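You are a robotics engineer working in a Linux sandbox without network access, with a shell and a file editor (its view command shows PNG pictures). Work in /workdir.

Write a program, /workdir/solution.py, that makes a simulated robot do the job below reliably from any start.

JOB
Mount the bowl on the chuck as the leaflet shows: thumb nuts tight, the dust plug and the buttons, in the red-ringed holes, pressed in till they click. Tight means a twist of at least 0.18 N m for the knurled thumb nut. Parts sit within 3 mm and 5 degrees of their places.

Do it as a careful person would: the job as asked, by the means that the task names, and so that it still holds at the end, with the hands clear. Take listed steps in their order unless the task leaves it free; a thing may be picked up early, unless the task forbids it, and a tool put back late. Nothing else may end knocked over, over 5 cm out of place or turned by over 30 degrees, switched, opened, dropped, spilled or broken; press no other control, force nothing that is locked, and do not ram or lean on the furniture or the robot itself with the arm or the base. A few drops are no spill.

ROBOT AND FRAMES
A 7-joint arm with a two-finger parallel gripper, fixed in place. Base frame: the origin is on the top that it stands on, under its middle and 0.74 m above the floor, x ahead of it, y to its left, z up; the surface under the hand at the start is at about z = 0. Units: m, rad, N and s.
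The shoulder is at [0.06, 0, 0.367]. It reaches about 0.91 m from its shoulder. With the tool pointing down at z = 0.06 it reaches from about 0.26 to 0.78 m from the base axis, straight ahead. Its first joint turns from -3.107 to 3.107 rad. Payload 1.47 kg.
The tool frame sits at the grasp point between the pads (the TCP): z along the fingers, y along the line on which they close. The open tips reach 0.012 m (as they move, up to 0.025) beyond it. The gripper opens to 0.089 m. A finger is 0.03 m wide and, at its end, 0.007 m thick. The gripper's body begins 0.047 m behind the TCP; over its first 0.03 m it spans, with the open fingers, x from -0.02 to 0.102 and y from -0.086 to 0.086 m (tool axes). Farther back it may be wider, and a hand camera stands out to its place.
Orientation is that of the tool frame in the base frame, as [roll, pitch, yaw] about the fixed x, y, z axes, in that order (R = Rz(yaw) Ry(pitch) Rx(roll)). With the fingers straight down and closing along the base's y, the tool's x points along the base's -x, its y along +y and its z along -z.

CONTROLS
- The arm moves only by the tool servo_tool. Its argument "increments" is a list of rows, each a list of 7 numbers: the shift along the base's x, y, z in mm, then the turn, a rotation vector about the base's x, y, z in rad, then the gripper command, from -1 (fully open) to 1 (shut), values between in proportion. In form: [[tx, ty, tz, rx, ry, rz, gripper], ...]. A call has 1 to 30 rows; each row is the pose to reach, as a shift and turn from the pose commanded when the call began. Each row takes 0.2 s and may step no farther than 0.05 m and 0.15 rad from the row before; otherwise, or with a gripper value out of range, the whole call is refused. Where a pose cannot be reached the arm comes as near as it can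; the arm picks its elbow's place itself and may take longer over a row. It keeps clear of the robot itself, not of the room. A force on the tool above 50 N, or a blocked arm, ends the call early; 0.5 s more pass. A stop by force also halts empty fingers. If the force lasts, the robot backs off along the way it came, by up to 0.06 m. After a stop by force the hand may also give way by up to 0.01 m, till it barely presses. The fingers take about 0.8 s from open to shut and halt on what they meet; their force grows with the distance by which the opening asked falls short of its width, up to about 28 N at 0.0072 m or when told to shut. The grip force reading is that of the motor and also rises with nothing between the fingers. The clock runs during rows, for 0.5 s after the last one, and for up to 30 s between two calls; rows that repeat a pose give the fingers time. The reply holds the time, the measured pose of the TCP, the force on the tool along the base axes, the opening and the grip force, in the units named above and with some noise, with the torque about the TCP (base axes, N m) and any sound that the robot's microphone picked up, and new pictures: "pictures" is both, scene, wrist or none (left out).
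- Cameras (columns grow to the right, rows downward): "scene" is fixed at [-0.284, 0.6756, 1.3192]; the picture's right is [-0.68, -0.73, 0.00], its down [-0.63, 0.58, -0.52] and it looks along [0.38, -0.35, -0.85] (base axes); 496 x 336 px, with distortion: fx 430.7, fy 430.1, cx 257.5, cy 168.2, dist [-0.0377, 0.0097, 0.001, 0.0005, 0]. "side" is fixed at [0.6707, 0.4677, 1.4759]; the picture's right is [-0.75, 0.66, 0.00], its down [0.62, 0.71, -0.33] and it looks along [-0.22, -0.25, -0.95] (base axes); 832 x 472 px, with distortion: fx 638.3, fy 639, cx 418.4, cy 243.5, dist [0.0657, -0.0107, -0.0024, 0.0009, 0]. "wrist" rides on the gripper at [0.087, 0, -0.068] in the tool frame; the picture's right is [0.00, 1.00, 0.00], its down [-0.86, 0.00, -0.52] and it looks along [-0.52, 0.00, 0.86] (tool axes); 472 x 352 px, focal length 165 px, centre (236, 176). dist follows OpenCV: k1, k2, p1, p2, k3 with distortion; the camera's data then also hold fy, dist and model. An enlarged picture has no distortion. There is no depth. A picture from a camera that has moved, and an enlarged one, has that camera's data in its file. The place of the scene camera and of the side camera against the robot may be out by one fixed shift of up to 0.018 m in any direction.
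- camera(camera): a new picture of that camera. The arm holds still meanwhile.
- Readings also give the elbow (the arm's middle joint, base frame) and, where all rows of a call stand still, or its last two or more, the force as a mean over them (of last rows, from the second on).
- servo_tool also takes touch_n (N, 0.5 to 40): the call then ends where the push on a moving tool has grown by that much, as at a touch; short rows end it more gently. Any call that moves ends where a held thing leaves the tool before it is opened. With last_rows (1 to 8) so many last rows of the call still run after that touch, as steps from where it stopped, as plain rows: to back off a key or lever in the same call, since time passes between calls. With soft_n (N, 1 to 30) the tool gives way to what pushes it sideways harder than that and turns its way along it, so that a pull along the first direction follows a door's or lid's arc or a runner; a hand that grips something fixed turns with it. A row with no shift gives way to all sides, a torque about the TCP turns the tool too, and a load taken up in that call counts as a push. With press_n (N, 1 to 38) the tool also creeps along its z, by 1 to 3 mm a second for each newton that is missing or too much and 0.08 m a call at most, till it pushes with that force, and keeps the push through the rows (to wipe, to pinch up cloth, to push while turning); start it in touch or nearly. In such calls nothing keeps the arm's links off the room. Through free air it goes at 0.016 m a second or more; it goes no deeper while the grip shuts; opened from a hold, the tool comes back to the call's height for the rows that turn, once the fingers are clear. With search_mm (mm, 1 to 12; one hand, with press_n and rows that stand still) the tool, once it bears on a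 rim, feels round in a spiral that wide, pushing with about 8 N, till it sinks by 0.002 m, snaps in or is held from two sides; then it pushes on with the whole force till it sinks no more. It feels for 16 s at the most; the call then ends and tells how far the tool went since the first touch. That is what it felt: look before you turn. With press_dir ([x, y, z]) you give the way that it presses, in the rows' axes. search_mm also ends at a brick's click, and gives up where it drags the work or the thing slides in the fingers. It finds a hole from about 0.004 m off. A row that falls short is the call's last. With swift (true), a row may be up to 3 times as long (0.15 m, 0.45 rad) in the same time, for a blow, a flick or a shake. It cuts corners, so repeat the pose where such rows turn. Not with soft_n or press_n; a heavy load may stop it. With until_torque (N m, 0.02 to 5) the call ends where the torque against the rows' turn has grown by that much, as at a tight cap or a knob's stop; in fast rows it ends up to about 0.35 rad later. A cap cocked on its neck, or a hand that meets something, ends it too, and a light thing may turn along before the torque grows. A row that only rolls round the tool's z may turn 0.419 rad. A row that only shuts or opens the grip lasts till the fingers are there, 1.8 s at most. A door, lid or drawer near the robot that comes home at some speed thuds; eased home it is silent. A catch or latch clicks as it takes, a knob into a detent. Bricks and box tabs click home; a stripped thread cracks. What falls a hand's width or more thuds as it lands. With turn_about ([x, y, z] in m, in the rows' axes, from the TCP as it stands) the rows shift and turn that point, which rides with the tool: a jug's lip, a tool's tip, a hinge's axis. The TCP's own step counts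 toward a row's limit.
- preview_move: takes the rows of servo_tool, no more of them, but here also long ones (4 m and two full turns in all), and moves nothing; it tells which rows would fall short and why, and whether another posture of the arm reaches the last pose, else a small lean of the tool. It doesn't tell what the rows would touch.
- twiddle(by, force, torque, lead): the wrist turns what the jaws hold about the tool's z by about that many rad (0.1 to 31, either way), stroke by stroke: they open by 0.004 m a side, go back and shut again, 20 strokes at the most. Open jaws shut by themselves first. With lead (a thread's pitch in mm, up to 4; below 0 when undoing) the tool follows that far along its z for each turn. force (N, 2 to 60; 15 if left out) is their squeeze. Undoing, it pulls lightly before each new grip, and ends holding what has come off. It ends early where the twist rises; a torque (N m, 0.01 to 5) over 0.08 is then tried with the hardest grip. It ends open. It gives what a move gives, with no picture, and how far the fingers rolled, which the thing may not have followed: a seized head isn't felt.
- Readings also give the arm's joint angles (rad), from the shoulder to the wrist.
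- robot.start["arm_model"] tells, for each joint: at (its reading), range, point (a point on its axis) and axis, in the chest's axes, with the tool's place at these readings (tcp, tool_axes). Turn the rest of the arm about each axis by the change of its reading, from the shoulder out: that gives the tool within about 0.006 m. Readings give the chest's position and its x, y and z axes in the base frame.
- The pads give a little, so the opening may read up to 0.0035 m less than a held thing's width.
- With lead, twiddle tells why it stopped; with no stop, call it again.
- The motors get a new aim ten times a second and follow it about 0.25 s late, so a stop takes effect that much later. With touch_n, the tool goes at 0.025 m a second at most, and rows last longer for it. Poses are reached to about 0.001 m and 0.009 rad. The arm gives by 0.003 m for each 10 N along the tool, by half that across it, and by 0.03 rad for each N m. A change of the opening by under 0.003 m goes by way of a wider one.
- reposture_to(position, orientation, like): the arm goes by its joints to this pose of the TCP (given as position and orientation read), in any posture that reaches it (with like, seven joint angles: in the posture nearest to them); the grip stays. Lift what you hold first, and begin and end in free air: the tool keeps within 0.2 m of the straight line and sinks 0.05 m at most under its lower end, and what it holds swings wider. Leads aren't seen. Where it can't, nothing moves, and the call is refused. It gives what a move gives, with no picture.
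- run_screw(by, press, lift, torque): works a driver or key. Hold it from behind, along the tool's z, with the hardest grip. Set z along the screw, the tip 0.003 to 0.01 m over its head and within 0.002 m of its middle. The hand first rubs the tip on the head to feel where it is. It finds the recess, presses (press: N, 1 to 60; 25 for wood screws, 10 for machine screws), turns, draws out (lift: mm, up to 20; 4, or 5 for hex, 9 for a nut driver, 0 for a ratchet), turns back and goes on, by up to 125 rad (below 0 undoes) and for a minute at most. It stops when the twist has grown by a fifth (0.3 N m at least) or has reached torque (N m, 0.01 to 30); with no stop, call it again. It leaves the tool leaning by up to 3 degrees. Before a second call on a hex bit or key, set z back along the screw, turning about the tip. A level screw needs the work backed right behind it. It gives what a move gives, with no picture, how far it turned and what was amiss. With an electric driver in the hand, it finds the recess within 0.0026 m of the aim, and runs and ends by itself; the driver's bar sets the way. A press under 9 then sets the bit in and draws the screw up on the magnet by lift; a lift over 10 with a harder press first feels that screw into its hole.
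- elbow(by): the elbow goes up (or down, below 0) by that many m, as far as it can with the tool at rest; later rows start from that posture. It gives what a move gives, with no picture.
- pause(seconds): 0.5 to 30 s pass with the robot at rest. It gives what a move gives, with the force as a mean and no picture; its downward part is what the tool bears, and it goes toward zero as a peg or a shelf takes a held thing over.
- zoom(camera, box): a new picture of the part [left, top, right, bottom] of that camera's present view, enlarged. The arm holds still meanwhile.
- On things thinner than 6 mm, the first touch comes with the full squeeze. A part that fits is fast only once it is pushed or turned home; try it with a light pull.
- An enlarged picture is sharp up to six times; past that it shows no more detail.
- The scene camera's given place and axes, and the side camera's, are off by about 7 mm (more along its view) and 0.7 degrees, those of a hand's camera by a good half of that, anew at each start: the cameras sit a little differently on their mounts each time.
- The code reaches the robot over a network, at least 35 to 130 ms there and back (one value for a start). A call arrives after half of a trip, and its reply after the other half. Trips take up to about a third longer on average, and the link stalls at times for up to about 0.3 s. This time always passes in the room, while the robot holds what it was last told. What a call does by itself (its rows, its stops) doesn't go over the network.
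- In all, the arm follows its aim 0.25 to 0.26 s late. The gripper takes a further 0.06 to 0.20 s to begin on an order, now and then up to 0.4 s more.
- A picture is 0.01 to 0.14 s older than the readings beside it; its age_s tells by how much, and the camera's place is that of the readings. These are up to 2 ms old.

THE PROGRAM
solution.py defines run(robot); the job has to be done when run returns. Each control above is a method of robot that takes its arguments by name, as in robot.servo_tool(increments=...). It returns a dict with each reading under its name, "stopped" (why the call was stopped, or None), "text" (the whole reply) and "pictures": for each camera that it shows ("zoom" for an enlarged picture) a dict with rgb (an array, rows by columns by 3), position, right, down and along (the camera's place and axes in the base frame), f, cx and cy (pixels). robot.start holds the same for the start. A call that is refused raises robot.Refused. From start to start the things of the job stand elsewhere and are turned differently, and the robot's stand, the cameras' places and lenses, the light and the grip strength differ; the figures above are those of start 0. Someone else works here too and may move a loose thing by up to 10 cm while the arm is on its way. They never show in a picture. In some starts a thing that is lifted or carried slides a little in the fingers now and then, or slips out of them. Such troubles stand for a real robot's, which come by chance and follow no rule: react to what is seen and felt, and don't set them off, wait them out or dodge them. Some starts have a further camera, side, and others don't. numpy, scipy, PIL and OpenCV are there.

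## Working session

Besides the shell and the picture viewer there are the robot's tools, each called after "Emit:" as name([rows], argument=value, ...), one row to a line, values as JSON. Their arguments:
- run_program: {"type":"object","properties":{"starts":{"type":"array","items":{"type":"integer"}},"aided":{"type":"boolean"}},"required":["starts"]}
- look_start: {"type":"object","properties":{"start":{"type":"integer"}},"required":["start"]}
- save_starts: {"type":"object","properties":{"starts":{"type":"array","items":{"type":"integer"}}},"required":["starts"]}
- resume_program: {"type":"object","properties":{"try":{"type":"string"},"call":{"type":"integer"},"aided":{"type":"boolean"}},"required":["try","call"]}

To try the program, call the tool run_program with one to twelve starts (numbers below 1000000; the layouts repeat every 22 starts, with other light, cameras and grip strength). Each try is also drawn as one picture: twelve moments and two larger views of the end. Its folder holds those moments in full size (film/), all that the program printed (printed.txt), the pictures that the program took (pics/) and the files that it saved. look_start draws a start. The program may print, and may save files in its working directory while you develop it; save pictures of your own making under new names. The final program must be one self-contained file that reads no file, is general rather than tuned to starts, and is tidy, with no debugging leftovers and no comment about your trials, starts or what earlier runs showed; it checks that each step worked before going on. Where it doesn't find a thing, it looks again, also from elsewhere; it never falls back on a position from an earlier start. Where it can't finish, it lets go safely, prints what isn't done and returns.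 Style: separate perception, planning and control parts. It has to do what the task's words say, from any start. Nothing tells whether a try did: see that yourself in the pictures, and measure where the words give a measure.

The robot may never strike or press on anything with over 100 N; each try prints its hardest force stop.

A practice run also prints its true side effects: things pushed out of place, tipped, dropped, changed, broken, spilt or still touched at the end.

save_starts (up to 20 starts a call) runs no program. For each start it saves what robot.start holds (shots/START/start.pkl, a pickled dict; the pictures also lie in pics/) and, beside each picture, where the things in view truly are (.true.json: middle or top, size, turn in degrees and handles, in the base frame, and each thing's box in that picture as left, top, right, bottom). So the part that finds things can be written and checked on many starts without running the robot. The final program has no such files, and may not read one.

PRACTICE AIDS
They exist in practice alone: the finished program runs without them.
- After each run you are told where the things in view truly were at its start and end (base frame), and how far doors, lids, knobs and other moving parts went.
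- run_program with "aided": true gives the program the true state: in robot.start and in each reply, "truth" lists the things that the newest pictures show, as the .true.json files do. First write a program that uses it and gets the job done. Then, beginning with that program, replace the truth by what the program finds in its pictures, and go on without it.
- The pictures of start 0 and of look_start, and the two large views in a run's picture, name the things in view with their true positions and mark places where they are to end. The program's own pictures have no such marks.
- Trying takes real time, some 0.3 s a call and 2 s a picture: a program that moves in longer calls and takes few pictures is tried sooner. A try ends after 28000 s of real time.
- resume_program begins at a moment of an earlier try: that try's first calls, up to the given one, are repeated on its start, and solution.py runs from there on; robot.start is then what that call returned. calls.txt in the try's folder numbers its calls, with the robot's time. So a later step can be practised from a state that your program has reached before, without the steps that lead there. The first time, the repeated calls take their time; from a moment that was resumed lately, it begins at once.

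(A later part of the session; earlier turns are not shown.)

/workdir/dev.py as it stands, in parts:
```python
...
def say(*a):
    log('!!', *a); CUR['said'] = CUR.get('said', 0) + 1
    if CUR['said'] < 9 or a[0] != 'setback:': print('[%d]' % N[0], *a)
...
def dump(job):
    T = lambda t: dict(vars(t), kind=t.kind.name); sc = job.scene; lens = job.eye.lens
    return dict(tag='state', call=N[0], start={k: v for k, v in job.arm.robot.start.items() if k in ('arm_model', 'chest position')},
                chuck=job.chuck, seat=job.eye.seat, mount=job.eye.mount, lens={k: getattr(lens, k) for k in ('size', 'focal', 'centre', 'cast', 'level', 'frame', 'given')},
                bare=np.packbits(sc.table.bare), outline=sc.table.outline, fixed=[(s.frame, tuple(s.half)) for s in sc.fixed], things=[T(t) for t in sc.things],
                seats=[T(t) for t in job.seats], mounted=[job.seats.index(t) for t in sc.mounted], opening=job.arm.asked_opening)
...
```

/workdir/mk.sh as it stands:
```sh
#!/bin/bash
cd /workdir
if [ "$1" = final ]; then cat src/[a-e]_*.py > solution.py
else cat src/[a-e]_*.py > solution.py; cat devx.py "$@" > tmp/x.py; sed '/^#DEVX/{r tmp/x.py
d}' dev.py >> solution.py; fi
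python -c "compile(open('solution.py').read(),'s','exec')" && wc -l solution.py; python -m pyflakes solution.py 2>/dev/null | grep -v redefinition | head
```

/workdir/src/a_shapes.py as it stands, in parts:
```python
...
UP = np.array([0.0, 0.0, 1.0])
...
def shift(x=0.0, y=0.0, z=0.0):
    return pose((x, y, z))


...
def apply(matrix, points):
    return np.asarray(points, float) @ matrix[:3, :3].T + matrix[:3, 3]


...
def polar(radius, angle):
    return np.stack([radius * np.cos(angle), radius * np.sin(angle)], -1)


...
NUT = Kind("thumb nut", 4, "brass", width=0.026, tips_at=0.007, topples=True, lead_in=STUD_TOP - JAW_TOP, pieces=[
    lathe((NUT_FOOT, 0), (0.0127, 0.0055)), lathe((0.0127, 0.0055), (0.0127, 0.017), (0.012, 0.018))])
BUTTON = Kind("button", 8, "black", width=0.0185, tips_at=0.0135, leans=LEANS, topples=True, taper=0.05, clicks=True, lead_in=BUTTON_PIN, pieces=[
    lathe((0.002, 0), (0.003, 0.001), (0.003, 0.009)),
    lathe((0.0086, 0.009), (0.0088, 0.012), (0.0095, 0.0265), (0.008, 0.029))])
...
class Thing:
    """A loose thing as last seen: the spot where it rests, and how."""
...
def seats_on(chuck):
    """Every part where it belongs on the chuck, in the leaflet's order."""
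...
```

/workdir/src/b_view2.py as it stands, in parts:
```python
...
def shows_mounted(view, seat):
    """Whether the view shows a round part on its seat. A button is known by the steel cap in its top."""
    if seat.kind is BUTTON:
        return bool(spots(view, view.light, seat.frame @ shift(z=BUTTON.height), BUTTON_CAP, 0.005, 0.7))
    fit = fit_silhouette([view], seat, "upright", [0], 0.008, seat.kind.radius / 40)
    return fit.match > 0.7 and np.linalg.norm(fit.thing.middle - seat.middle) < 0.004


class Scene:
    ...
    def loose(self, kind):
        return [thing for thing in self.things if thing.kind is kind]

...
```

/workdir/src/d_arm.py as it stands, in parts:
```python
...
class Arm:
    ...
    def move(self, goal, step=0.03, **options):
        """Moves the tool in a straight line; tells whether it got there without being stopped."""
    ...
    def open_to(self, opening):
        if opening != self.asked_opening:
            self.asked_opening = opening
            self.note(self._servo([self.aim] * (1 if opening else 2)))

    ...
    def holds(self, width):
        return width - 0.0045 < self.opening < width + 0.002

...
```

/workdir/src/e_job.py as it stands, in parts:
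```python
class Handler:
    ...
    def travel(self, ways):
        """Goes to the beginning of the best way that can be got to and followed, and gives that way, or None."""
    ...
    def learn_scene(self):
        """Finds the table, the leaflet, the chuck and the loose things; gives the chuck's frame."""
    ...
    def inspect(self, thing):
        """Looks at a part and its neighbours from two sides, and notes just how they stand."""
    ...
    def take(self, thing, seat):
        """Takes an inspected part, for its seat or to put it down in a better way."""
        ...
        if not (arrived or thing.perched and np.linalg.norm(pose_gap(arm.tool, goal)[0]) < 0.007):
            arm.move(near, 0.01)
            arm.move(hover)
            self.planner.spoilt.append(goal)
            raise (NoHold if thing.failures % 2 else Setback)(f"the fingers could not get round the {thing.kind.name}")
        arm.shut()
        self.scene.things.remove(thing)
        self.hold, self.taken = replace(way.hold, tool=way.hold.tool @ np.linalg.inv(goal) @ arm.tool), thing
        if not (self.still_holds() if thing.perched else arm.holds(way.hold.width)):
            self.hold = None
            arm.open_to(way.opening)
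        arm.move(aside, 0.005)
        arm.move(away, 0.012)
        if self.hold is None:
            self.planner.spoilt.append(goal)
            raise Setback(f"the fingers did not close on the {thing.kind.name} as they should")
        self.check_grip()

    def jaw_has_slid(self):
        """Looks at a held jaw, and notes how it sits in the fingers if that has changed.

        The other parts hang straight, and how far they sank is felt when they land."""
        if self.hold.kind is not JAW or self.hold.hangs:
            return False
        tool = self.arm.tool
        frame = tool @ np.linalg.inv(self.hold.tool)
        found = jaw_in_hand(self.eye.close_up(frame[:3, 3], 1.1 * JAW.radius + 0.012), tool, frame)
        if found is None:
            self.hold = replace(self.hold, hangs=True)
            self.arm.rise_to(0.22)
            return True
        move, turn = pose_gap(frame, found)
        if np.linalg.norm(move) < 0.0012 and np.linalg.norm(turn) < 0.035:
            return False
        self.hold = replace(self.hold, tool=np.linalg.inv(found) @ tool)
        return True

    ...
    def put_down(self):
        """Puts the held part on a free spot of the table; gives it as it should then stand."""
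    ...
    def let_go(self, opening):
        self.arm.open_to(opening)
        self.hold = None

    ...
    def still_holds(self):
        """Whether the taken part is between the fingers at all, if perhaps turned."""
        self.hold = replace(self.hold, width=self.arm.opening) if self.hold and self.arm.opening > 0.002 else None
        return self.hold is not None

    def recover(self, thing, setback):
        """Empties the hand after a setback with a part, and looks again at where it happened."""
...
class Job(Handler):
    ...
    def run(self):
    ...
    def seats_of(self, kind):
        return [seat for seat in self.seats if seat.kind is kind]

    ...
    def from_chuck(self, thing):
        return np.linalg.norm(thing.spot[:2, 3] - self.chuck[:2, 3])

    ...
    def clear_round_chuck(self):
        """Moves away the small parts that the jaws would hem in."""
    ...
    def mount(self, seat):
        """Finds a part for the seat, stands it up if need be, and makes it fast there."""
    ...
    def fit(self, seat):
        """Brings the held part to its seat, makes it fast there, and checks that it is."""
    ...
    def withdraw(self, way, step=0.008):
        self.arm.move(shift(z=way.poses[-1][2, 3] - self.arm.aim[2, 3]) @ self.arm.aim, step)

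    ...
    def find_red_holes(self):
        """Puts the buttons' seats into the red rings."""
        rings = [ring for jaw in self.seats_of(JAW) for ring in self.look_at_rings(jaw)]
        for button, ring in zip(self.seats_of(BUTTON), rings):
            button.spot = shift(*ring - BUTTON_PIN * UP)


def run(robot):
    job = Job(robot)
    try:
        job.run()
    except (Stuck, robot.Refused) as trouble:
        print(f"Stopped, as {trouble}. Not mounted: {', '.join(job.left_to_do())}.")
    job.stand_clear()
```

```bash
cd /workdir && python - <<'EOF'
p='src/b_view2.py'; s=open(p).read()
s=s.replace("np.linalg.norm(fit.thing.middle - seat.middle) < 0.004","np.linalg.norm(fit.thing.middle - seat.middle) < 0.003")
open(p,'w').write(s)
p='src/e_job.py'; s=open(p).read()
old='''        if not (self.still_holds() if thing.perched else arm.holds(way.hold.width)):
            self.hold = None
            arm.open_to(way.opening)
'''
new='''        if not (self.comes_loose() if thing.perched else arm.holds(way.hold.width)):
            self.let_go(way.opening)
'''
assert old in s
s=s.replace(old,new)
old='''    def jaw_has_slid(self):
'''
new='''    def comes_loose(self):
        """Tries with a light pull whether the fingers have shut on something loose."""
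        grasp = self.arm.aim
        if self.still_holds() and not self.arm.move(shift(z=0.006) @ grasp, 0.001, touch_n=6):
            self.arm.move(grasp, 0.002)
            return False
        return self.still_holds()

    def jaw_has_slid(self):
'''
s=s.replace(old,new)
open(p,'w').write(s)
EOF
cat > devdrop3.py <<'EOF'

DROPS = [[0.5019, 0.0157, 0.3492], [0.4127, -0.2095, 0.378], [0.4573, -0.0729, 0.3736], [0.4483, 0.1145, 0.2938], [0.455, 0.0847, 0.2988]]
def plant(job, kind, rng):
    arm = job.arm
    for _ in range(8):
        thing = min(job.scene.loose(kind), key=lambda t: (t.failures, t.stance != 'upright', job.from_chuck(t)))
        try:
            job.inspect(thing); job.take(thing, job.seats_of(kind)[0])
            if job.hold.ends != 'seated': job.put_down(); continue
            for _ in range(6):
                spot = job.chuck @ shift(*polar(rng.uniform(.08, .105), rng.integers(4) * np.pi / 2 + rng.uniform(.45, 1.12)), 0.016 + rng.choice([.003, .03]))
                way = job.travel(job.planner.seat(Thing(kind, spot), [job.hold], arm.posture))
                if way is not None: break
            else: job.put_down(); continue
            arm.move(way.goal, .01, touch_n=4); job.let_go(way.opening); job.withdraw(way); job.taken = None
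            say('planted', kind.name, apply(np.linalg.inv(job.chuck), spot[:3, 3])); return
        except Setback as e: job.recover(thing, e)
_fp = find_perched
def find_perched(views, kind, scene, frame, reach):
    f = _fp(views, kind, scene, frame, reach); job = CUR['job']
    DATA.append(dict(dump(job), tag='ring', recs=[v.rec for v in views]))
    say('perched', kind.name, len(views), f and apply(np.linalg.inv(frame), f.spot[:3, 3] + kind.waist * UP)); return f
def main(job):
    d = [np.abs(job.arm.tool[:3, 3] - p).max() for p in DROPS]
    if min(d) > .002: return job.run()
    job.chuck = job.learn_scene(); job.seats = seats_on(job.chuck); job.clear_round_chuck(); rng = np.random.default_rng(int(1e4 * abs(job.chuck[1, 3])))
    plant(job, BUTTON if np.argmin(d) % 2 else NUT, rng)
    for seat in job.seats:
        if seat is job.seats_of(BUTTON)[0]: job.find_red_holes()
        job.mount(seat)
EOF
for s in 3 9 13 15; do sed -n 1,3p runs/032_start$s/calls.txt | cut -c1-150; done; ./mk.sh devdrop3.py
```

```text
1 2.3 s reposture_to
2 4.5 s reposture_to
3 4.6 s zoom
1 3.0 s reposture_to
2 3.1 s zoom
3 3.3 s zoom
1 1.2 s servo_tool
2 4.4 s reposture_to
3 7.5 s reposture_to
1 1.2 s servo_tool
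2 4.3 s reposture_to
3 7.4 s reposture_to
2231 solution.py
```

Emit:
run_program(starts=[22,23,24,28,33,34,36,38,3,9,13,15], aided=true)

```text
start 22: the program ran to its end; ended at 1925 s after 715 calls; force stops 0; side effects: none; picture: runs/035_start22/film.png
truly, at the start (base frame, m): bowl jaw middle [0.204, 0.254, 0.005], turned -17.0 degrees; bowl jaw middle [0.185, 0.52, 0.005], turned 105.0 degrees; bowl jaw middle [0.435, 0.308, 0.005], turned 25.0 degrees; bowl jaw middle [0.383, 0.496, 0.005], turned 95.0 degrees; upturned cherry bowl middle [0.497, -0.313, 0.035], turned -35.0 degrees; red dust plug middle [-0.014, -0.23, 0.02], turned 70.0 degrees; knurled thumb nut middle [0.478, 0.127, 0.009], turned -75.0 degrees; rubber button middle [0.337, -0.069, 0.015], turned -163.0 degrees; rubber button middle [0.506, 0.011, 0.015], turned -42.0 degrees; knurled thumb nut middle [0.53, 0.07, 0.009], turned -31.0 degrees; rubber button middle [0.165, -0.381, 0.015], turned -69.0 degrees; rubber button middle [0.205, -0.433, 0.015], turned 33.0 degrees; knurled thumb nut middle [0.491, -0.064, 0.009], turned -159.0 degrees; rubber button middle [0.145, -0.051, 0.015], turned 46.0 degrees; rubber button middle [0.407, -0.122, 0.015], turned -85.0 degrees; knurled thumb nut middle [0.557, 0.006, 0.009], turned 42.0 degrees
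truly, at the end (base frame, m): bowl jaw middle [0.331, 0.001, 0.093], turned -180.0 degrees; bowl jaw middle [0.261, 0.07, 0.093], turned 90.0 degrees; bowl jaw middle [0.399, 0.07, 0.093], turned -91.0 degrees; bowl jaw middle [0.33, 0.139, 0.093], turned -1.0 degrees; upturned cherry bowl middle [0.331, 0.07, 0.133], turned 11.0 degrees; red dust plug middle [0.33, 0.07, 0.088], turned -170.0 degrees; knurled thumb nut middle [0.33, 0.024, 0.107], turned -124.0 degrees; rubber button middle [0.297, -0.012, 0.104], turned -73.0 degrees; rubber button middle [0.365, -0.012, 0.104], turned -41.0 degrees; knurled thumb nut middle [0.376, 0.07, 0.107], turned -69.0 degrees; rubber button middle [0.297, 0.153, 0.104], turned -9.0 degrees; rubber button middle [0.249, 0.104, 0.104], turned 93.0 degrees; knurled thumb nut middle [0.33, 0.116, 0.107], turned 122.0 degrees; rubber button middle [0.249, 0.036, 0.104], turned -60.0 degrees; rubber button middle [0.412, 0.035, 0.104], turned -41.0 degrees; knurled thumb nut middle [0.284, 0.07, 0.107], turned -84.0 degrees
[63] setback: the thumb nut is not in the fingers thumb nut upright [0.4778 0.1268]
[173] setback: the jaw is not in the fingers jaw upright [0.2039 0.2545]
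[252] setback: the jaw is not in the fingers jaw upright [0.3826 0.4956]
[714] done
calls 715 real 2263s cpu 113s

start 23: the program ran to its end; ended at 1315 s after 390 calls; force stops 0; side effects: none; picture: runs/035_start23/film.png
truly, at the start (base frame, m): bowl jaw middle [0.224, 0.166, 0.005], turned 123.0 degrees; bowl jaw middle [0.333, 0.393, 0.005], turned -84.0 degrees; bowl jaw middle [0.438, 0.159, 0.005], turned -71.0 degrees; bowl jaw middle [0.486, 0.36, 0.005], turned -1.0 degrees; upturned cherry bowl middle [0.433, -0.341, 0.035], turned -98.0 degrees; red dust plug middle [0.399, -0.202, 0.02], turned -26.0 degrees; knurled thumb nut middle [0.624, -0.31, 0.009], turned -10.0 degrees; rubber button middle [0.458, -0.15, 0.015], turned -125.0 degrees; rubber button middle [0.087, -0.511, 0.015], turned -81.0 degrees; knurled thumb nut middle [0.464, -0.015, 0.009], turned 164.0 degrees; rubber button middle [0.075, -0.324, 0.015], turned 10.0 degrees; rubber button middle [0.305, -0.333, 0.015], turned 102.0 degrees; knurled thumb nut middle [0.355, -0.567, 0.009], turned -19.0 degrees; rubber button middle [0.506, -0.207, 0.015], turned -59.0 degrees; rubber button middle [0.552, -0.283, 0.015], turned 148.0 degrees; knurled thumb nut middle [0.582, -0.212, 0.009], turned 21.0 degrees
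truly, at the end (base frame, m): bowl jaw middle [0.399, -0.08, 0.093], turned -91.0 degrees; bowl jaw middle [0.261, -0.08, 0.093], turned 89.0 degrees; bowl jaw middle [0.33, -0.149, 0.093], turned -180.0 degrees; bowl jaw middle [0.33, -0.011, 0.093], turned 0.0 degrees; upturned cherry bowl middle [0.433, -0.341, 0.035], turned -98.0 degrees; red dust plug middle [0.33, -0.08, 0.088], turned -11.0 degrees; knurled thumb nut middle [0.376, -0.08, 0.107], turned -36.0 degrees; rubber button middle [0.458, -0.15, 0.015], turned -125.0 degrees; rubber button middle [0.087, -0.511, 0.015], turned -81.0 degrees; knurled thumb nut middle [0.284, -0.08, 0.107], turned 143.0 degrees; rubber button middle [0.075, -0.324, 0.015], turned 10.0 degrees; rubber button middle [0.305, -0.333, 0.015], turned 102.0 degrees; knurled thumb nut middle [0.33, -0.034, 0.107], turned 92.0 degrees; rubber button middle [0.506, -0.207, 0.015], turned -59.0 degrees; rubber button middle [0.552, -0.283, 0.015], turned 148.0 degrees; knurled thumb nut middle [0.33, -0.126, 0.107], turned 76.0 degrees
[94] setback: the thumb nut is not in the fingers thumb nut upright [ 0.4645 -0.0156]
[389] STUCK a jaw's red rings are not where they belong ['button (8)', 'bowl (1)']
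calls 390 real 1441s cpu 64s

start 24: the program ran to its end; ended at 1689 s after 687 calls; force stops 1, the hardest at 50 N; side effects: none; picture: runs/035_start24/film.png
truly, at the start (base frame, m): bowl jaw middle [0.227, 0.09, 0.005], turned -21.0 degrees; bowl jaw middle [0.212, 0.271, 0.005], turned -150.0 degrees; bowl jaw middle [0.389, 0.083, 0.005], turned -92.0 degrees; bowl jaw middle [0.401, 0.313, 0.005], turned -177.0 degrees; upturned cherry bowl middle [0.388, -0.52, 0.035], turned -85.0 degrees; red dust plug middle [0.385, -0.272, 0.02], turned 43.0 degrees; knurled thumb nut middle [0.42, -0.085, 0.009], turned 160.0 degrees; rubber button middle [0.258, -0.465, 0.015], turned -7.0 degrees; rubber button middle [0.188, -0.327, 0.015], turned 140.0 degrees; knurled thumb nut middle [0.457, -0.374, 0.009], turned -151.0 degrees; rubber button middle [0.375, -0.337, 0.015], turned -109.0 degrees; rubber button middle [0.215, -0.659, 0.015], turned -75.0 degrees; knurled thumb nut middle [0.521, -0.356, 0.009], turned 76.0 degrees; rubber button middle [0.374, -0.404, 0.015], turned -78.0 degrees; rubber button middle [0.026, -0.457, 0.015], turned 10.0 degrees; knurled thumb nut middle [0.583, -0.424, 0.009], turned 139.0 degrees
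truly, at the end (base frame, m): bowl jaw middle [0.349, -0.18, 0.093], turned -90.0 degrees; bowl jaw middle [0.211, -0.18, 0.093], turned 90.0 degrees; bowl jaw middle [0.279, -0.111, 0.093], turned 1.0 degrees; bowl jaw middle [0.279, -0.249, 0.093], turned 179.0 degrees; upturned cherry bowl middle [0.281, -0.18, 0.133], turned -175.0 degrees; red dust plug middle [0.28, -0.18, 0.088], turned 43.0 degrees; knurled thumb nut middle [0.326, -0.18, 0.107], turned 50.0 degrees; rubber button middle [0.197, -0.146, 0.104], turned 128.0 degrees; rubber button middle [0.362, -0.214, 0.104], turned -119.0 degrees; knurled thumb nut middle [0.28, -0.134, 0.107], turned -71.0 degrees; rubber button middle [0.362, -0.146, 0.104], turned -93.0 degrees; rubber button middle [0.313, -0.263, 0.104], turned -75.0 degrees; knurled thumb nut middle [0.234, -0.18, 0.107], turned -116.0 degrees; rubber button middle [0.245, -0.098, 0.104], turned -123.0 degrees; rubber button middle [0.198, -0.214, 0.104], turned 40.0 degrees; knurled thumb nut middle [0.28, -0.226, 0.107], turned -27.0 degrees
[306] setback: the fingers did not close on the thumb nut as they should thumb nut upright [ 0.5208 -0.3569]
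[685] done
calls 686 real 2006s cpu 117s

start 28: the program ran to its end; ended at 1856 s after 726 calls; force stops 0; side effects: none; picture: runs/035_start28/film.png
truly, at the start (base frame, m): bowl jaw middle [0.158, 0.303, 0.005], turned 38.0 degrees; bowl jaw middle [0.185, 0.538, 0.005], turned -18.0 degrees; bowl jaw middle [0.39, 0.382, 0.005], turned 176.0 degrees; bowl jaw middle [0.381, 0.571, 0.005], turned -55.0 degrees; upturned cherry bowl middle [0.407, -0.17, 0.035], turned -88.0 degrees; red dust plug middle [0.511, 0.261, 0.02], turned -161.0 degrees; knurled thumb nut middle [0.151, 0.033, 0.009], turned -172.0 degrees; rubber button middle [0.074, -0.26, 0.015], turned 128.0 degrees; rubber button middle [0.534, -0.003, 0.015], turned -70.0 degrees; knurled thumb nut middle [0.459, 0.234, 0.009], turned 21.0 degrees; rubber button middle [0.346, -0.028, 0.015], turned -131.0 degrees; rubber button middle [0.311, -0.297, 0.015], turned 89.0 degrees; knurled thumb nut middle [0.417, 0.051, 0.009], turned -71.0 degrees; rubber button middle [0.358, -0.312, 0.015], turned 6.0 degrees; rubber button middle [0.533, -0.183, 0.015], turned -18.0 degrees; knurled thumb nut middle [0.643, 0.022, 0.009], turned -48.0 degrees
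truly, at the end (base frame, m): bowl jaw middle [0.331, 0.101, 0.093], turned -179.0 degrees; bowl jaw middle [0.33, 0.239, 0.093], turned 0.0 degrees; bowl jaw middle [0.399, 0.169, 0.093], turned -90.0 degrees; bowl jaw middle [0.261, 0.17, 0.093], turned 90.0 degrees; upturned cherry bowl middle [0.331, 0.171, 0.133], turned -28.0 degrees; red dust plug middle [0.33, 0.17, 0.088], turned -162.0 degrees; knurled thumb nut middle [0.284, 0.17, 0.107], turned -157.0 degrees; rubber button middle [0.248, 0.136, 0.104], turned -112.0 degrees; rubber button middle [0.365, 0.088, 0.104], turned -55.0 degrees; knurled thumb nut middle [0.376, 0.17, 0.107], turned 99.0 degrees; rubber button middle [0.297, 0.087, 0.104], turned -133.0 degrees; rubber button middle [0.296, 0.252, 0.104], turned -151.0 degrees; knurled thumb nut middle [0.33, 0.216, 0.107], turned -146.0 degrees; rubber button middle [0.248, 0.204, 0.104], turned 111.0 degrees; rubber button middle [0.412, 0.204, 0.104], turned 26.0 degrees; knurled thumb nut middle [0.33, 0.124, 0.107], turned 69.0 degrees
[724] done
calls 725 real 2172s cpu 116s

start 33: the program ran to its end; ended at 1865 s after 788 calls; force stops 0; side effects: bj jaw3 is still touched; picture: runs/035_start33/film.png
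truly, at the start (base frame, m): bowl jaw middle [0.006, 0.318, 0.005], turned 66.0 degrees; bowl jaw middle [-0.126, 0.41, 0.005], turned -135.0 degrees; bowl jaw middle [0.16, 0.414, 0.005], turned 146.0 degrees; bowl jaw middle [0.007, 0.573, 0.005], turned -44.0 degrees; upturned cherry bowl middle [0.649, 0.125, 0.035], turned -176.0 degrees; red dust plug middle [0.39, 0.262, 0.02], turned -75.0 degrees; knurled thumb nut middle [0.411, 0.184, 0.009], turned 51.0 degrees; rubber button middle [0.58, -0.243, 0.015], turned -146.0 degrees; rubber button middle [0.495, 0.176, 0.015], turned 113.0 degrees; knurled thumb nut middle [0.481, 0.291, 0.009], turned -15.0 degrees; rubber button middle [0.376, -0.202, 0.015], turned -136.0 degrees; rubber button middle [0.545, -0.175, 0.015], turned 51.0 degrees; knurled thumb nut middle [0.511, -0.002, 0.009], turned -94.0 degrees; rubber button middle [0.15, -0.052, 0.015], turned -52.0 degrees; rubber button middle [0.521, -0.268, 0.015], turned -101.0 degrees; knurled thumb nut middle [0.618, -0.079, 0.009], turned -177.0 degrees
truly, at the end (base frame, m): bowl jaw middle [0.303, 0.261, 0.093], turned -45.0 degrees; bowl jaw middle [0.205, 0.26, 0.093], turned 47.0 degrees; bowl jaw middle [0.303, 0.163, 0.093], turned -135.0 degrees; bowl jaw middle [0.205, 0.164, 0.093], turned 133.0 degrees; upturned cherry bowl middle [0.254, 0.212, 0.133], turned 169.0 degrees; red dust plug middle [0.254, 0.212, 0.088], turned -37.0 degrees; knurled thumb nut middle [0.287, 0.18, 0.107], turned -7.0 degrees; rubber button middle [0.219, 0.131, 0.104], turned 124.0 degrees; rubber button middle [0.336, 0.178, 0.104], turned 128.0 degrees; knurled thumb nut middle [0.287, 0.245, 0.107], turned -105.0 degrees; rubber button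 middle [0.289, 0.294, 0.104], turned -76.0 degrees; rubber button middle [0.219, 0.294, 0.104], turned 18.0 degrees; knurled thumb nut middle [0.222, 0.245, 0.107], turned 47.0 degrees; rubber button middle [0.337, 0.246, 0.104], turned 1.0 degrees; rubber button middle [0.172, 0.18, 0.104], turned -89.0 degrees; knurled thumb nut middle [0.222, 0.18, 0.107], turned -19.0 degrees
[59] setback: the fingers did not close on the thumb nut as they should thumb nut upright [0.4116 0.1837]
[184] setback: the jaw is not in the fingers jaw upright [-0.1264  0.4096]
[485] setback: the button is not where it was button upright [ 0.3664 -0.2066]
[532] setback: the button is not in the fingers button upright [ 0.5455 -0.1748]
[565] perched button 11 None
[786] done
calls 787 real 2931s cpu 139s

start 34: the program ran to its end; ended at 1697 s after 696 calls; force stops 0; side effects: bj jaw3 is still touched; picture: runs/035_start34/film.png
truly, at the start (base frame, m): bowl jaw middle [0.078, 0.278, 0.005], turned 45.0 degrees; bowl jaw middle [-0.148, 0.248, 0.005], turned -127.0 degrees; bowl jaw middle [0.202, 0.458, 0.005], turned 54.0 degrees; bowl jaw middle [0.078, 0.606, 0.005], turned -34.0 degrees; upturned cherry bowl middle [0.658, -0.027, 0.035], turned -108.0 degrees; red dust plug middle [0.363, -0.189, 0.02], turned -12.0 degrees; knurled thumb nut middle [0.209, 0.083, 0.009], turned 71.0 degrees; rubber button middle [0.156, 0.016, 0.015], turned 129.0 degrees; rubber button middle [0.586, -0.211, 0.015], turned -23.0 degrees; knurled thumb nut middle [0.482, 0.157, 0.009], turned -100.0 degrees; rubber button middle [0.423, 0.032, 0.015], turned 60.0 degrees; rubber button middle [0.312, 0.053, 0.009], turned 49.0 degrees; knurled thumb nut middle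 [0.372, 0.081, 0.009], turned -3.0 degrees; rubber button middle [0.47, 0.315, 0.015], turned -127.0 degrees; rubber button middle [0.507, -0.226, 0.015], turned -105.0 degrees; knurled thumb nut middle [0.52, 0.075, 0.009], turned 106.0 degrees
truly, at the end (base frame, m): bowl jaw middle [0.303, 0.163, 0.093], turned -136.0 degrees; bowl jaw middle [0.206, 0.261, 0.093], turned 45.0 degrees; bowl jaw middle [0.304, 0.26, 0.093], turned -45.0 degrees; bowl jaw middle [0.205, 0.164, 0.093], turned 133.0 degrees; upturned cherry bowl middle [0.255, 0.213, 0.133], turned -48.0 degrees; knurled thumb nut middle [0.222, 0.18, 0.107], turned 64.0 degrees; rubber button middle [0.221, 0.294, 0.104], turned 113.0 degrees; rubber button middle [0.219, 0.131, 0.104], turned 126.0 degrees; knurled thumb nut middle [0.287, 0.245, 0.107], turned -27.0 degrees; rubber button middle [0.337, 0.246, 0.104], turned 60.0 degrees; rubber button middle [0.172, 0.18, 0.104], turned 122.0 degrees; knurled thumb nut middle [0.287, 0.18, 0.107], turned -5.0 degrees; rubber button middle [0.336, 0.177, 0.104], turned -127.0 degrees; rubber button middle [0.173, 0.246, 0.104], turned -15.0 degrees; knurled thumb nut middle [0.222, 0.245, 0.107], turned -82.0 degrees; rubber button middle [0.287, 0.13, 0.104], turned 178.0 degrees
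[693] done
calls 694 real 2523s cpu 110s

start 36: the program ran to its end; ended at 1925 s after 767 calls; force stops 0; side effects: none; picture: runs/035_start36/film.png
truly, at the start (base frame, m): bowl jaw middle [0.217, 0.121, 0.005], turned 87.0 degrees; bowl jaw middle [0.074, 0.274, 0.005], turned 81.0 degrees; bowl jaw middle [0.186, 0.459, 0.005], turned -1.0 degrees; bowl jaw middle [-0.031, 0.469, 0.005], turned -6.0 degrees; upturned cherry bowl middle [0.7, 0.545, 0.035], turned 72.0 degrees; red dust plug middle [0.453, 0.626, 0.02], turned -176.0 degrees; knurled thumb nut middle [0.654, 0.372, 0.009], turned -148.0 degrees; rubber button middle [0.621, 0.025, 0.015], turned 76.0 degrees; rubber button middle [0.841, 0.202, 0.015], turned 51.0 degrees; knurled thumb nut middle [0.373, 0.619, 0.009], turned -49.0 degrees; rubber button middle [0.533, 0.39, 0.015], turned 51.0 degrees; rubber button middle [0.578, 0.044, 0.015], turned 8.0 degrees; knurled thumb nut middle [0.485, 0.563, 0.009], turned -98.0 degrees; rubber button middle [0.607, -0.021, 0.015], turned 115.0 degrees; rubber button middle [0.551, 0.106, 0.015], turned 40.0 degrees; knurled thumb nut middle [0.411, 0.454, 0.009], turned 80.0 degrees
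truly, at the end (base frame, m): bowl jaw middle [0.399, 0.33, 0.093], turned -90.0 degrees; bowl jaw middle [0.33, 0.399, 0.093], turned 0.0 degrees; bowl jaw middle [0.33, 0.261, 0.093], turned 180.0 degrees; bowl jaw middle [0.261, 0.331, 0.093], turned 89.0 degrees; upturned cherry bowl middle [0.33, 0.33, 0.133], turned -61.0 degrees; red dust plug middle [0.33, 0.33, 0.088], turned 36.0 degrees; knurled thumb nut middle [0.33, 0.376, 0.107], turned 126.0 degrees; rubber button middle [0.364, 0.412, 0.104], turned 138.0 degrees; rubber button middle [0.248, 0.297, 0.104], turned -143.0 degrees; knurled thumb nut middle [0.376, 0.33, 0.107], turned -83.0 degrees; rubber button middle [0.296, 0.247, 0.104], turned 80.0 degrees; rubber button middle [0.412, 0.364, 0.104], turned 20.0 degrees; knurled thumb nut middle [0.33, 0.284, 0.107], turned 136.0 degrees; rubber button middle [0.296, 0.412, 0.104], turned 175.0 degrees; rubber button middle [0.412, 0.296, 0.104], turned 70.0 degrees; knurled thumb nut middle [0.284, 0.33, 0.107], turned 65.0 degrees
[50] setback: the thumb nut is not in the fingers thumb nut upright [0.4112 0.4545]
[341] setback: the thumb nut is not in the fingers thumb nut upright [0.6545 0.3724]
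[393] setback: the thumb nut is not in the fingers thumb nut lying [-0.1797  0.3798]
[626] setback: what was taken for a button is none button upright [-0.3145  0.4034]
[664] perched button 11 None
[765] done
calls 766 real 2255s cpu 137s

start 38: the program ran to its end; ended at 1365 s after 476 calls; force stops 0; side effects: none; picture: runs/035_start38/film.png
truly, at the start (base frame, m): bowl jaw middle [0.242, 0.182, 0.005], turned -12.0 degrees; bowl jaw middle [0.14, 0.374, 0.005], turned -126.0 degrees; bowl jaw middle [0.41, 0.165, 0.005], turned 80.0 degrees; bowl jaw middle [0.39, 0.377, 0.005], turned -68.0 degrees; upturned cherry bowl middle [0.38, -0.331, 0.035], turned -4.0 degrees; red dust plug middle [0.5, -0.066, 0.02], turned -2.0 degrees; knurled thumb nut middle [0.068, -0.262, 0.009], turned -47.0 degrees; rubber button middle [0.262, -0.188, 0.015], turned 98.0 degrees; rubber button middle [0.283, -0.493, 0.015], turned -29.0 degrees; knurled thumb nut middle [0.509, -0.127, 0.009], turned 134.0 degrees; rubber button middle [0.003, -0.363, 0.015], turned 82.0 degrees; rubber button middle [0.222, -0.54, 0.015], turned -15.0 degrees; knurled thumb nut middle [0.575, -0.305, 0.009], turned -112.0 degrees; rubber button middle [0.082, -0.448, 0.015], turned 143.0 degrees; rubber button middle [0.133, -0.138, 0.015], turned -68.0 degrees; knurled thumb nut middle [0.421, 0.034, 0.009], turned -165.0 degrees
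truly, at the end (base frame, m): bowl jaw middle [0.28, -0.099, 0.093], turned -180.0 degrees; bowl jaw middle [0.211, -0.03, 0.093], turned 89.0 degrees; bowl jaw middle [0.349, -0.03, 0.093], turned -90.0 degrees; bowl jaw middle [0.281, 0.039, 0.093], turned -1.0 degrees; upturned cherry bowl middle [0.38, -0.331, 0.035], turned -4.0 degrees; red dust plug middle [0.28, -0.03, 0.088], turned 133.0 degrees; knurled thumb nut middle [0.326, -0.03, 0.107], turned 173.0 degrees; rubber button middle [0.262, -0.188, 0.015], turned 98.0 degrees; rubber button middle [0.283, -0.493, 0.015], turned -29.0 degrees; knurled thumb nut middle [0.28, -0.076, 0.107], turned 85.0 degrees; rubber button middle [0.003, -0.363, 0.015], turned 82.0 degrees; rubber button middle [0.222, -0.54, 0.015], turned -15.0 degrees; knurled thumb nut middle [0.28, 0.016, 0.107], turned 106.0 degrees; rubber button middle [0.082, -0.448, 0.015], turned 143.0 degrees; rubber button middle [-0.02, -0.501, 0.015], turned -32.0 degrees; knurled thumb nut middle [0.234, -0.03, 0.107], turned 127.0 degrees
[119] setback: what was taken for a thumb nut is none thumb nut upright [0.2886 0.2071]
[199] setback: the fingers did not close on the jaw as they should jaw upright [0.41   0.1651]
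[388] setback: the thumb nut is not where it was thumb nut upright [0.1506 0.3494]
[473] STUCK a jaw's red rings are not where they belong ['button (8)', 'bowl (1)']
calls 474 real 1505s cpu 80s

start 3: the program ran to its end; ended at 1587 s after 634 calls; force stops 0; side effects: none; picture: runs/035_start3/film.png
truly, at the start (base frame, m): bowl jaw middle [0.124, 0.266, 0.005], turned -33.0 degrees; bowl jaw middle [0.157, 0.489, 0.005], turned -171.0 degrees; bowl jaw middle [0.395, 0.338, 0.005], turned 30.0 degrees; bowl jaw middle [0.462, 0.566, 0.005], turned 128.0 degrees; upturned cherry bowl middle [0.535, -0.318, 0.035], turned -5.0 degrees; red dust plug middle [0.402, -0.126, 0.02], turned 25.0 degrees; knurled thumb nut middle [0.35, -0.272, 0.009], turned 42.0 degrees; rubber button middle [0.334, -0.357, 0.015], turned -179.0 degrees; knurled thumb nut middle [0.536, -0.013, 0.009], turned -108.0 degrees; rubber button middle [0.294, -0.417, 0.015], turned 134.0 degrees; rubber button middle [0.493, -0.145, 0.015], turned 124.0 degrees; knurled thumb nut middle [0.411, -0.268, 0.009], turned -133.0 degrees; rubber button middle [0.486, 0.06, 0.015], turned 127.0 degrees; knurled thumb nut middle [0.614, -0.156, 0.009], turned 139.0 degrees; rubber button middle [0.37, -0.362, 0.015], turned 77.0 degrees; peg board middle [0.235, -0.23, 0.009], turned -90.0 degrees
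truly, at the end (base frame, m): bowl jaw middle [0.33, 0.139, 0.093], turned 1.0 degrees; bowl jaw middle [0.261, 0.071, 0.093], turned 90.0 degrees; bowl jaw middle [0.399, 0.07, 0.093], turned -89.0 degrees; bowl jaw middle [0.329, 0.001, 0.093], turned 180.0 degrees; upturned cherry bowl middle [0.329, 0.069, 0.133], turned -21.0 degrees; knurled thumb nut middle [0.33, 0.116, 0.107], turned 54.0 degrees; rubber button middle [0.296, 0.152, 0.104], turned -60.0 degrees; rubber button middle [0.412, 0.105, 0.104], turned -100.0 degrees; knurled thumb nut middle [0.376, 0.07, 0.107], turned 3.0 degrees; rubber button middle [0.295, -0.012, 0.104], turned -166.0 degrees; rubber button middle [0.414, 0.038, 0.105], turned 152.0 degrees; knurled thumb nut middle [0.284, 0.07, 0.107], turned 9.0 degrees; rubber button middle [0.248, 0.036, 0.104], turned -90.0 degrees; rubber button middle [0.363, -0.012, 0.104], turned 70.0 degrees; knurled thumb nut middle [0.33, 0.024, 0.107], turned 89.0 degrees; rubber button middle [0.364, 0.153, 0.104], turned -173.0 degrees
[90] planted button [ 0.0831 -0.0521  0.019 ]
[380] setback: the button is not where it was button upright [ 0.1118 -0.203 ]
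[564] perched button 11 [ 0.082 -0.052  0.035]
[633] done
calls 634 real 1829s cpu 96s

start 9: the program ran to its end; ended at 1796 s after 735 calls; force stops 0; side effects: none; picture: runs/035_start9/film.png
truly, at the start (base frame, m): bowl jaw middle [0.248, 0.172, 0.005], turned 8.0 degrees; bowl jaw middle [0.182, 0.315, 0.005], turned -172.0 degrees; bowl jaw middle [0.442, 0.118, 0.005], turned 62.0 degrees; bowl jaw middle [0.438, 0.304, 0.005], turned -30.0 degrees; upturned cherry bowl middle [0.524, -0.518, 0.035], turned 75.0 degrees; red dust plug middle [0.512, -0.183, 0.02], turned 163.0 degrees; knurled thumb nut middle [0.135, -0.407, 0.009], turned -112.0 degrees; rubber button middle [0.019, -0.481, 0.015], turned 175.0 degrees; rubber button middle [0.202, -0.583, 0.015], turned 126.0 degrees; knurled thumb nut middle [0.52, -0.079, 0.009], turned 98.0 degrees; rubber button middle [0.129, -0.554, 0.015], turned 32.0 degrees; rubber button middle [0.132, -0.228, 0.015], turned 167.0 degrees; knurled thumb nut middle [0.496, -0.389, 0.009], turned 115.0 degrees; rubber button middle [0.562, -0.291, 0.015], turned -91.0 degrees; rubber button middle [0.317, -0.224, 0.009], turned 175.0 degrees; knurled thumb nut middle [0.59, -0.223, 0.009], turned -31.0 degrees
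truly, at the end (base frame, m): bowl jaw middle [0.399, -0.08, 0.093], turned -90.0 degrees; bowl jaw middle [0.261, -0.08, 0.093], turned 89.0 degrees; bowl jaw middle [0.33, -0.149, 0.093], turned -179.0 degrees; bowl jaw middle [0.33, -0.011, 0.093], turned 0.0 degrees; upturned cherry bowl middle [0.331, -0.08, 0.133], turned 104.0 degrees; red dust plug middle [0.33, -0.08, 0.088], turned -151.0 degrees; knurled thumb nut middle [0.33, -0.034, 0.107], turned -117.0 degrees; rubber button middle [0.296, 0.002, 0.104], turned -95.0 degrees; rubber button middle [0.247, -0.113, 0.104], turned 111.0 degrees; knurled thumb nut middle [0.284, -0.08, 0.107], turned 45.0 degrees; rubber button middle [0.249, -0.045, 0.104], turned 91.0 degrees; rubber button middle [0.365, -0.162, 0.104], turned -148.0 degrees; knurled thumb nut middle [0.376, -0.08, 0.107], turned 36.0 degrees; rubber button middle [0.413, -0.046, 0.104], turned -76.0 degrees; rubber button middle [0.296, -0.163, 0.104], turned 11.0 degrees; knurled thumb nut middle [0.33, -0.126, 0.107], turned -156.0 degrees
[105] planted thumb nut [-0.0655  0.0627  0.046 ]
[374] perched thumb nut 11 [-0.0634  0.0609  0.0274]
[584] setback: the button is not in the fingers button upright [ 0.3967 -0.4762]
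[704] setback: the bowl is not in the fingers bowl upright [ 0.5243 -0.5179]
[729] done
calls 730 real 2071s cpu 121s

start 13: the program ran to its end; ended at 2124 s after 924 calls; force stops 0; side effects: none; picture: runs/035_start13/film.png
truly, at the start (base frame, m): bowl jaw middle [0.19, 0.21, 0.005], turned 2.0 degrees; bowl jaw middle [0.208, 0.517, 0.005], turned -146.0 degrees; bowl jaw middle [0.391, 0.311, 0.005], turned -2.0 degrees; bowl jaw middle [0.42, 0.526, 0.005], turned 54.0 degrees; upturned cherry bowl middle [0.507, -0.343, 0.035], turned 7.0 degrees; red dust plug middle [0.444, -0.125, 0.02], turned -139.0 degrees; knurled thumb nut middle [0.425, -0.073, 0.009], turned -44.0 degrees; rubber button middle [0.266, -0.12, 0.015], turned -87.0 degrees; rubber button middle [0.221, -0.393, 0.015], turned -132.0 degrees; knurled thumb nut middle [0.469, 0.004, 0.009], turned 97.0 degrees; rubber button middle [0.377, -0.174, 0.015], turned 168.0 degrees; rubber button middle [0.157, -0.381, 0.015], turned -5.0 degrees; knurled thumb nut middle [0.532, 0.048, 0.009], turned 105.0 degrees; rubber button middle [0.456, -0.189, 0.015], turned -84.0 degrees; rubber button middle [0.26, -0.231, 0.015], turned -116.0 degrees; knurled thumb nut middle [0.459, 0.117, 0.009], turned 61.0 degrees
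truly, at the end (base frame, m): bowl jaw middle [0.399, 0.069, 0.093], turned -92.0 degrees; bowl jaw middle [0.261, 0.07, 0.093], turned 90.0 degrees; bowl jaw middle [0.33, 0.139, 0.093], turned 1.0 degrees; bowl jaw middle [0.33, 0.001, 0.093], turned -180.0 degrees; upturned cherry bowl middle [0.329, 0.069, 0.133], turned 38.0 degrees; red dust plug middle [0.33, 0.07, 0.088], turned -94.0 degrees; knurled thumb nut middle [0.376, 0.07, 0.107], turned -35.0 degrees; rubber button middle [0.364, -0.012, 0.104], turned -174.0 degrees; rubber button middle [0.296, 0.152, 0.104], turned 18.0 degrees; knurled thumb nut middle [0.33, 0.024, 0.107], turned -168.0 degrees; rubber button middle [0.411, 0.035, 0.104], turned -163.0 degrees; rubber button middle [0.248, 0.105, 0.104], turned -120.0 degrees; knurled thumb nut middle [0.33, 0.116, 0.107], turned 53.0 degrees; rubber button middle [0.413, 0.103, 0.104], turned -39.0 degrees; rubber button middle [0.364, 0.152, 0.104], turned -41.0 degrees; knurled thumb nut middle [0.284, 0.07, 0.107], turned 160.0 degrees
[99] setback: what was taken for a thumb nut is none thumb nut upright [0.1977 0.1767]
[147] setback: what was taken for a thumb nut is none thumb nut upright [0.2332 0.2477]
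[185] planted button [-0.0677 -0.0701  0.019 ]
[766] perched button 11 None
[801] perched button 3 [0.1049 0.0234 0.1138]
[810] setback: the fingers did not close on the button as they should button upright [ 0.1184 -0.1028]
[837] perched button 11 [-0.072 -0.068  0.036]
[906] insert failed bowl
[918] done
calls 919 real 2451s cpu 157s

start 15: the program ran to its end; ended at 1887 s after 742 calls; force stops 0; side effects: none; picture: runs/035_start15/film.png
truly, at the start (base frame, m): bowl jaw middle [0.287, 0.179, 0.005], turned -36.0 degrees; bowl jaw middle [0.251, 0.46, 0.005], turned -67.0 degrees; bowl jaw middle [0.466, 0.159, 0.005], turned -111.0 degrees; bowl jaw middle [0.45, 0.43, 0.005], turned 95.0 degrees; upturned cherry bowl middle [0.567, -0.402, 0.035], turned -5.0 degrees; red dust plug middle [0.363, -0.523, 0.02], turned -74.0 degrees; knurled thumb nut middle [0.525, -0.154, 0.009], turned 66.0 degrees; rubber button middle [0.265, -0.523, 0.015], turned 146.0 degrees; rubber button middle [0.451, -0.173, 0.015], turned 161.0 degrees; knurled thumb nut middle [0.364, -0.401, 0.009], turned 94.0 degrees; rubber button middle [0.359, -0.16, 0.015], turned -52.0 degrees; rubber button middle [0.411, -0.32, 0.015], turned -68.0 degrees; knurled thumb nut middle [0.423, -0.379, 0.009], turned -98.0 degrees; rubber button middle [0.459, 0.01, 0.015], turned -99.0 degrees; rubber button middle [0.481, -0.055, 0.015], turned 24.0 degrees; knurled thumb nut middle [0.563, -0.098, 0.009], turned 15.0 degrees
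truly, at the end (base frame, m): bowl jaw middle [0.399, -0.03, 0.093], turned -89.0 degrees; bowl jaw middle [0.33, -0.099, 0.093], turned -180.0 degrees; bowl jaw middle [0.33, 0.039, 0.093], turned 0.0 degrees; bowl jaw middle [0.261, -0.031, 0.093], turned 91.0 degrees; upturned cherry bowl middle [0.329, -0.03, 0.133], turned 40.0 degrees; red dust plug middle [0.33, -0.03, 0.088], turned -89.0 degrees; knurled thumb nut middle [0.33, -0.076, 0.107], turned -120.0 degrees; rubber button middle [0.296, -0.113, 0.104], turned 161.0 degrees; rubber button middle [0.411, 0.005, 0.104], turned -170.0 degrees; knurled thumb nut middle [0.284, -0.03, 0.107], turned 63.0 degrees; rubber button middle [0.248, -0.065, 0.104], turned -170.0 degrees; rubber button middle [0.296, 0.052, 0.104], turned -8.0 degrees; knurled thumb nut middle [0.33, 0.016, 0.107], turned -103.0 degrees; rubber button middle [0.364, -0.112, 0.104], turned -117.0 degrees; rubber button middle [0.413, -0.064, 0.104], turned 10.0 degrees; knurled thumb nut middle [0.376, -0.03, 0.107], turned 74.0 degrees
[162] planted thumb nut [0.0872 0.0442 0.019 ]
[443] perched thumb nut 11 [0.088  0.0438 0.0273]
[737] done
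calls 738 real 2209s cpu 129s
```

```bash
cd /workdir; cat lg.sh; ./lg.sh 035_start23 378 390 170; echo; ./lg.sh 035_start38 462 475 170; grep -h rings runs/035_start23/log.txt | head -20
```

```text
#!/bin/bash
# lg.sh run from to [width]
awk -v a=$2 -v b=$3 '{ if ($1 ~ /^[0-9]+$/) n=$1; if (n>=a && n<=b) print }' runs/$1/log.txt | grep -v ' zoom ' | sed "s/servo_tool //; s/reposture_to/rep/; s/'touch_n': /t/; s/the force on the tool changed by as much as was asked.*the com/TOUCH/; s/stopped in row/row/; s/, {})/)/; s/'press_dir': \[0, 0, -1\], //; s/ M \[[^]]*\]//; s/, /,/g" | cut -c1-${4:-190}
378 1297s (1,[0.0,0.0,0.0],-1.0) -> [0.339,-0.0813,0.2001] F [0.06,0.14,0.14] w 89.0 g0  
   rings [array([-0.9, 0.1]),array([-1. ,-0.2])]
380 1299s rep [-0.07 -0.37 -0.    2.81 -0.    0.7   0.77] -> [0.3581,-0.0192,0.1999] F [1.1,0.4,-0.2] w 89.0 g0  
   rings [None,array([-0.1,-0.2])]
382 1303s rep [-0.23 -0.07 -0.    2.61  0.    0.61 -2.33] -> [0.4157,-0.085,0.1797] F [-0.1,-0.2,0.6] w 89.0 g0  
   rings [array([-0.7,-0.1]),array([ 0.2,-0.5])]
384 1305s rep [-0.14 -0.22 -0.    2.68  0.    0.68 -2.65] -> [0.3963,-0.0456,0.2003] F [0.9,0.1,0.5] w 89.0 g0  
   rings [array([-0.1, 0.3]),None]
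386 1309s rep [ 0.01 -0.24 -0.    2.59  0.    1.25  0.01] -> [0.3015,0.0023,0.2261] F [-0.9,0.4,-0.9] w 89.0 g0  
   rings [None,array([-0.3, 0.1])]
388 1313s rep [ 0.15 -0.22 -0.    2.68 -0.    0.68  2.66] -> [0.3967,0.0506,0.2001] F [0.0,0.0,0.6] w 89.0 g0  
   rings [array([0.3,0.3]),None]
!! STUCK a jaw's red rings are not where they belong ['button (8)','bowl (1)']
390 1315s (5,[0.0,0.0,99.9],-1.0) -> [0.397,0.0514,0.2998] F [-0.9,-0.3,0.4] w 89.0 g0  

462 1340s rep [-0.34 -0.25 -0.    2.71 -0.    0.68 -2.02] -> [0.3717,-0.1109,0.2] F [-0.2,-1.0,0.1] w 88.6 g0  
   rings [array([ 0.3,-0. ]),None]
464 1345s rep [-0.09 -0.3   0.    2.83 -0.    0.61  0.75] -> [0.3596,-0.0255,0.1795] F [-0.9,-0.4,0.5] w 88.6 g0  
   rings [array([-0.2, 0.1]),array([ 0.1,-0.2])]
466 1348s rep [ 0.44 -0.41 -0.    2.84 -0.    0.71  2.54] -> [0.3212,0.124,0.1999] F [0.0,-0.3,0.6] w 88.6 g0  
   rings [array([-1.1,-0.6]),array([-0.2,-0.8])]
468 1349s rep [ 0.51 -0.37 -0.01  2.9  -0.23  0.92  2.76] -> [0.2532,0.067,0.1656] F [0.7,0.1,0.5] w 88.6 g0  
   rings [array([-0.4,-0.4]),None]
470 1356s rep [-0.05 -0.29 -0.67  2.79 -0.07  0.92 -2.71] -> [0.2537,-0.1264,0.166] F [-1.0,-0.7,0.5] w 88.6 g0  
   rings [None,array([ 0.1,-1.1])]
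472 1363s rep [ 0.52 -0.37 -0.02  2.9  -0.24  0.92  2.77] -> [0.2531,0.0673,0.1658] F [0.1,0.7,0.2] w 88.6 g0  
   rings [array([-0.5,-0.5]),None]
!! STUCK a jaw's red rings are not where they belong ['button (8)','bowl (1)']
474 1365s (7,[0.0,0.0,134.2],-1.0) -> [0.2522,0.0666,0.3013] F [-0.2,0.2,0.1] w 88.6 g0  
   rings [array([-0.8, -0.3]), array([-0.9, -0.4])]
   rings [array([-0.8, -0.4]), array([ 0.1, -0.5])]
   rings [array([-0.1, -0.1]), array([-0.3, -0.4])]
   rings [array([-1.3, -0.9]), array([-0.2, -1.1])]
   rings [array([-0.9,  0.1]), array([-1. , -0.2])]
   rings [None, array([-0.1, -0.2])]
   rings [array([-0.7, -0.1]), array([ 0.2, -0.5])]
   rings [array([-0.1,  0.3]), None]
   rings [None, array([-0.3,  0.1])]
   rings [array([0.3, 0.3]), None]
!! STUCK a jaw's red rings are not where they belong ['button (8)', 'bowl (1)']
```

```bash
cd /workdir && ./lg.sh 035_start24 293 310 220; cat pics.py
```

```text
294 758s rep [-0.6   0.53 -0.    1.8   0.    0.82 -1.85] -> [0.5328,-0.3208,0.169] F [-0.9,0.0,0.5] w 89.0 g0  
   measured upright 0.91 head 0 true tilt 0 err [-0.2 -0.9  0. ]
== take thumb nut upright [ 0.5208 -0.3569]
297 761s (1,[0.0,0.0,0.0],0.06) -> [0.5326,-0.3208,0.169] F [-0.01,-0.03,-0.04] w 41.9 g0  
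298 762s rep [-0.66  0.64 -0.    1.75  0.    0.74 -1.97] -> [0.5217,-0.3572,0.1243] F [-0.4,0.5,-0.3] w 41.9 g0  
   way: ends seated cost 0.1 tilt 0.00 open 16 goal [ 0.5208 -0.3569  0.032 ]
301 765s (2,[0.0,-0.0,-51.8],0.06,{t5}) -> [0.5211,-0.3577,0.0703] F [-0.6,0.3,0.2] w 41.9 g0  
302 767s (8,[0.0,0.0,-40.0],0.06,{t4}) -> [0.5204,-0.3578,0.0317] F [0.0,0.5,0.5] w 41.9 g0  
303 768s (2,[0.0,0.0,0.0],1.0) -> [0.5205,-0.3579,0.0319] F [-0.05,0.05,0.05] w 0.0 g22  
304 770s (1,[0.0,0.0,0.0],0.06) -> [0.5205,-0.3579,0.0318] F [0.11,0.14,0.12] w 41.8 g0  
305 772s (8,[0.0,0.0,40.0],0.06) -> [0.5199,-0.3572,0.0722] F [1.0,-0.5,-0.5] w 41.8 g0  
306 774s (6,[0.0,0.0,60.5],0.06) -> [0.52,-0.3576,0.1318] F [0.1,0.3,0.4] w 41.8 g0  
!! setback: the fingers did not close on the thumb nut as they should thumb nut upright [ 0.5208 -0.3569]
== search thumb nut
307 775s rep [-0.79  0.48 -0.    1.71  0.    0.96 -1.63] -> [0.4678,-0.4159,0.2225] F [-1.5,0.0,1.2] w 41.8 g0  
308 777s (1,[0.0,0.0,0.0],-1.0) -> [0.4684,-0.4153,0.2216] F [0.16,-0.14,0.26] w 89.0 g0  
== inspect thumb nut upright [ 0.429  -0.3392]
310 779s rep [-0.84  0.6  -0.    1.84  0.    0.7  -2.51] -> [0.4374,-0.4205,0.1211] F [-0.8,0.5,-0.1] w 89.0 g0  
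import sys,glob,re
from dset import *
def zoomfiles(run):
    calls=[int(l.split()[0]) for l in open(f'runs/{run}/log.txt') if ' zoom ' in l[:12]]
    files=sorted(glob.glob(f'runs/{run}/pics/*_zoom.png'),key=lambda f:int(f.split('/')[-1].split('_')[0]))
    assert len(calls)==len(files),(len(calls),len(files))
    return dict(zip(calls,files))
if __name__=='__main__':
    ims=[]
    for a in sys.argv[1:]:
        if '_' in a: Z=zoomfiles(a); continue
        c=int(a); c=min(k for k in Z if k>=c)
        im=np.array(Image.open(Z[c]).convert('RGB')); cv2.putText(im,str(c),(5,22),0,.7,(0,255,0),2); ims.append(im)
    sheet(ims,4,size=(378,282))
```

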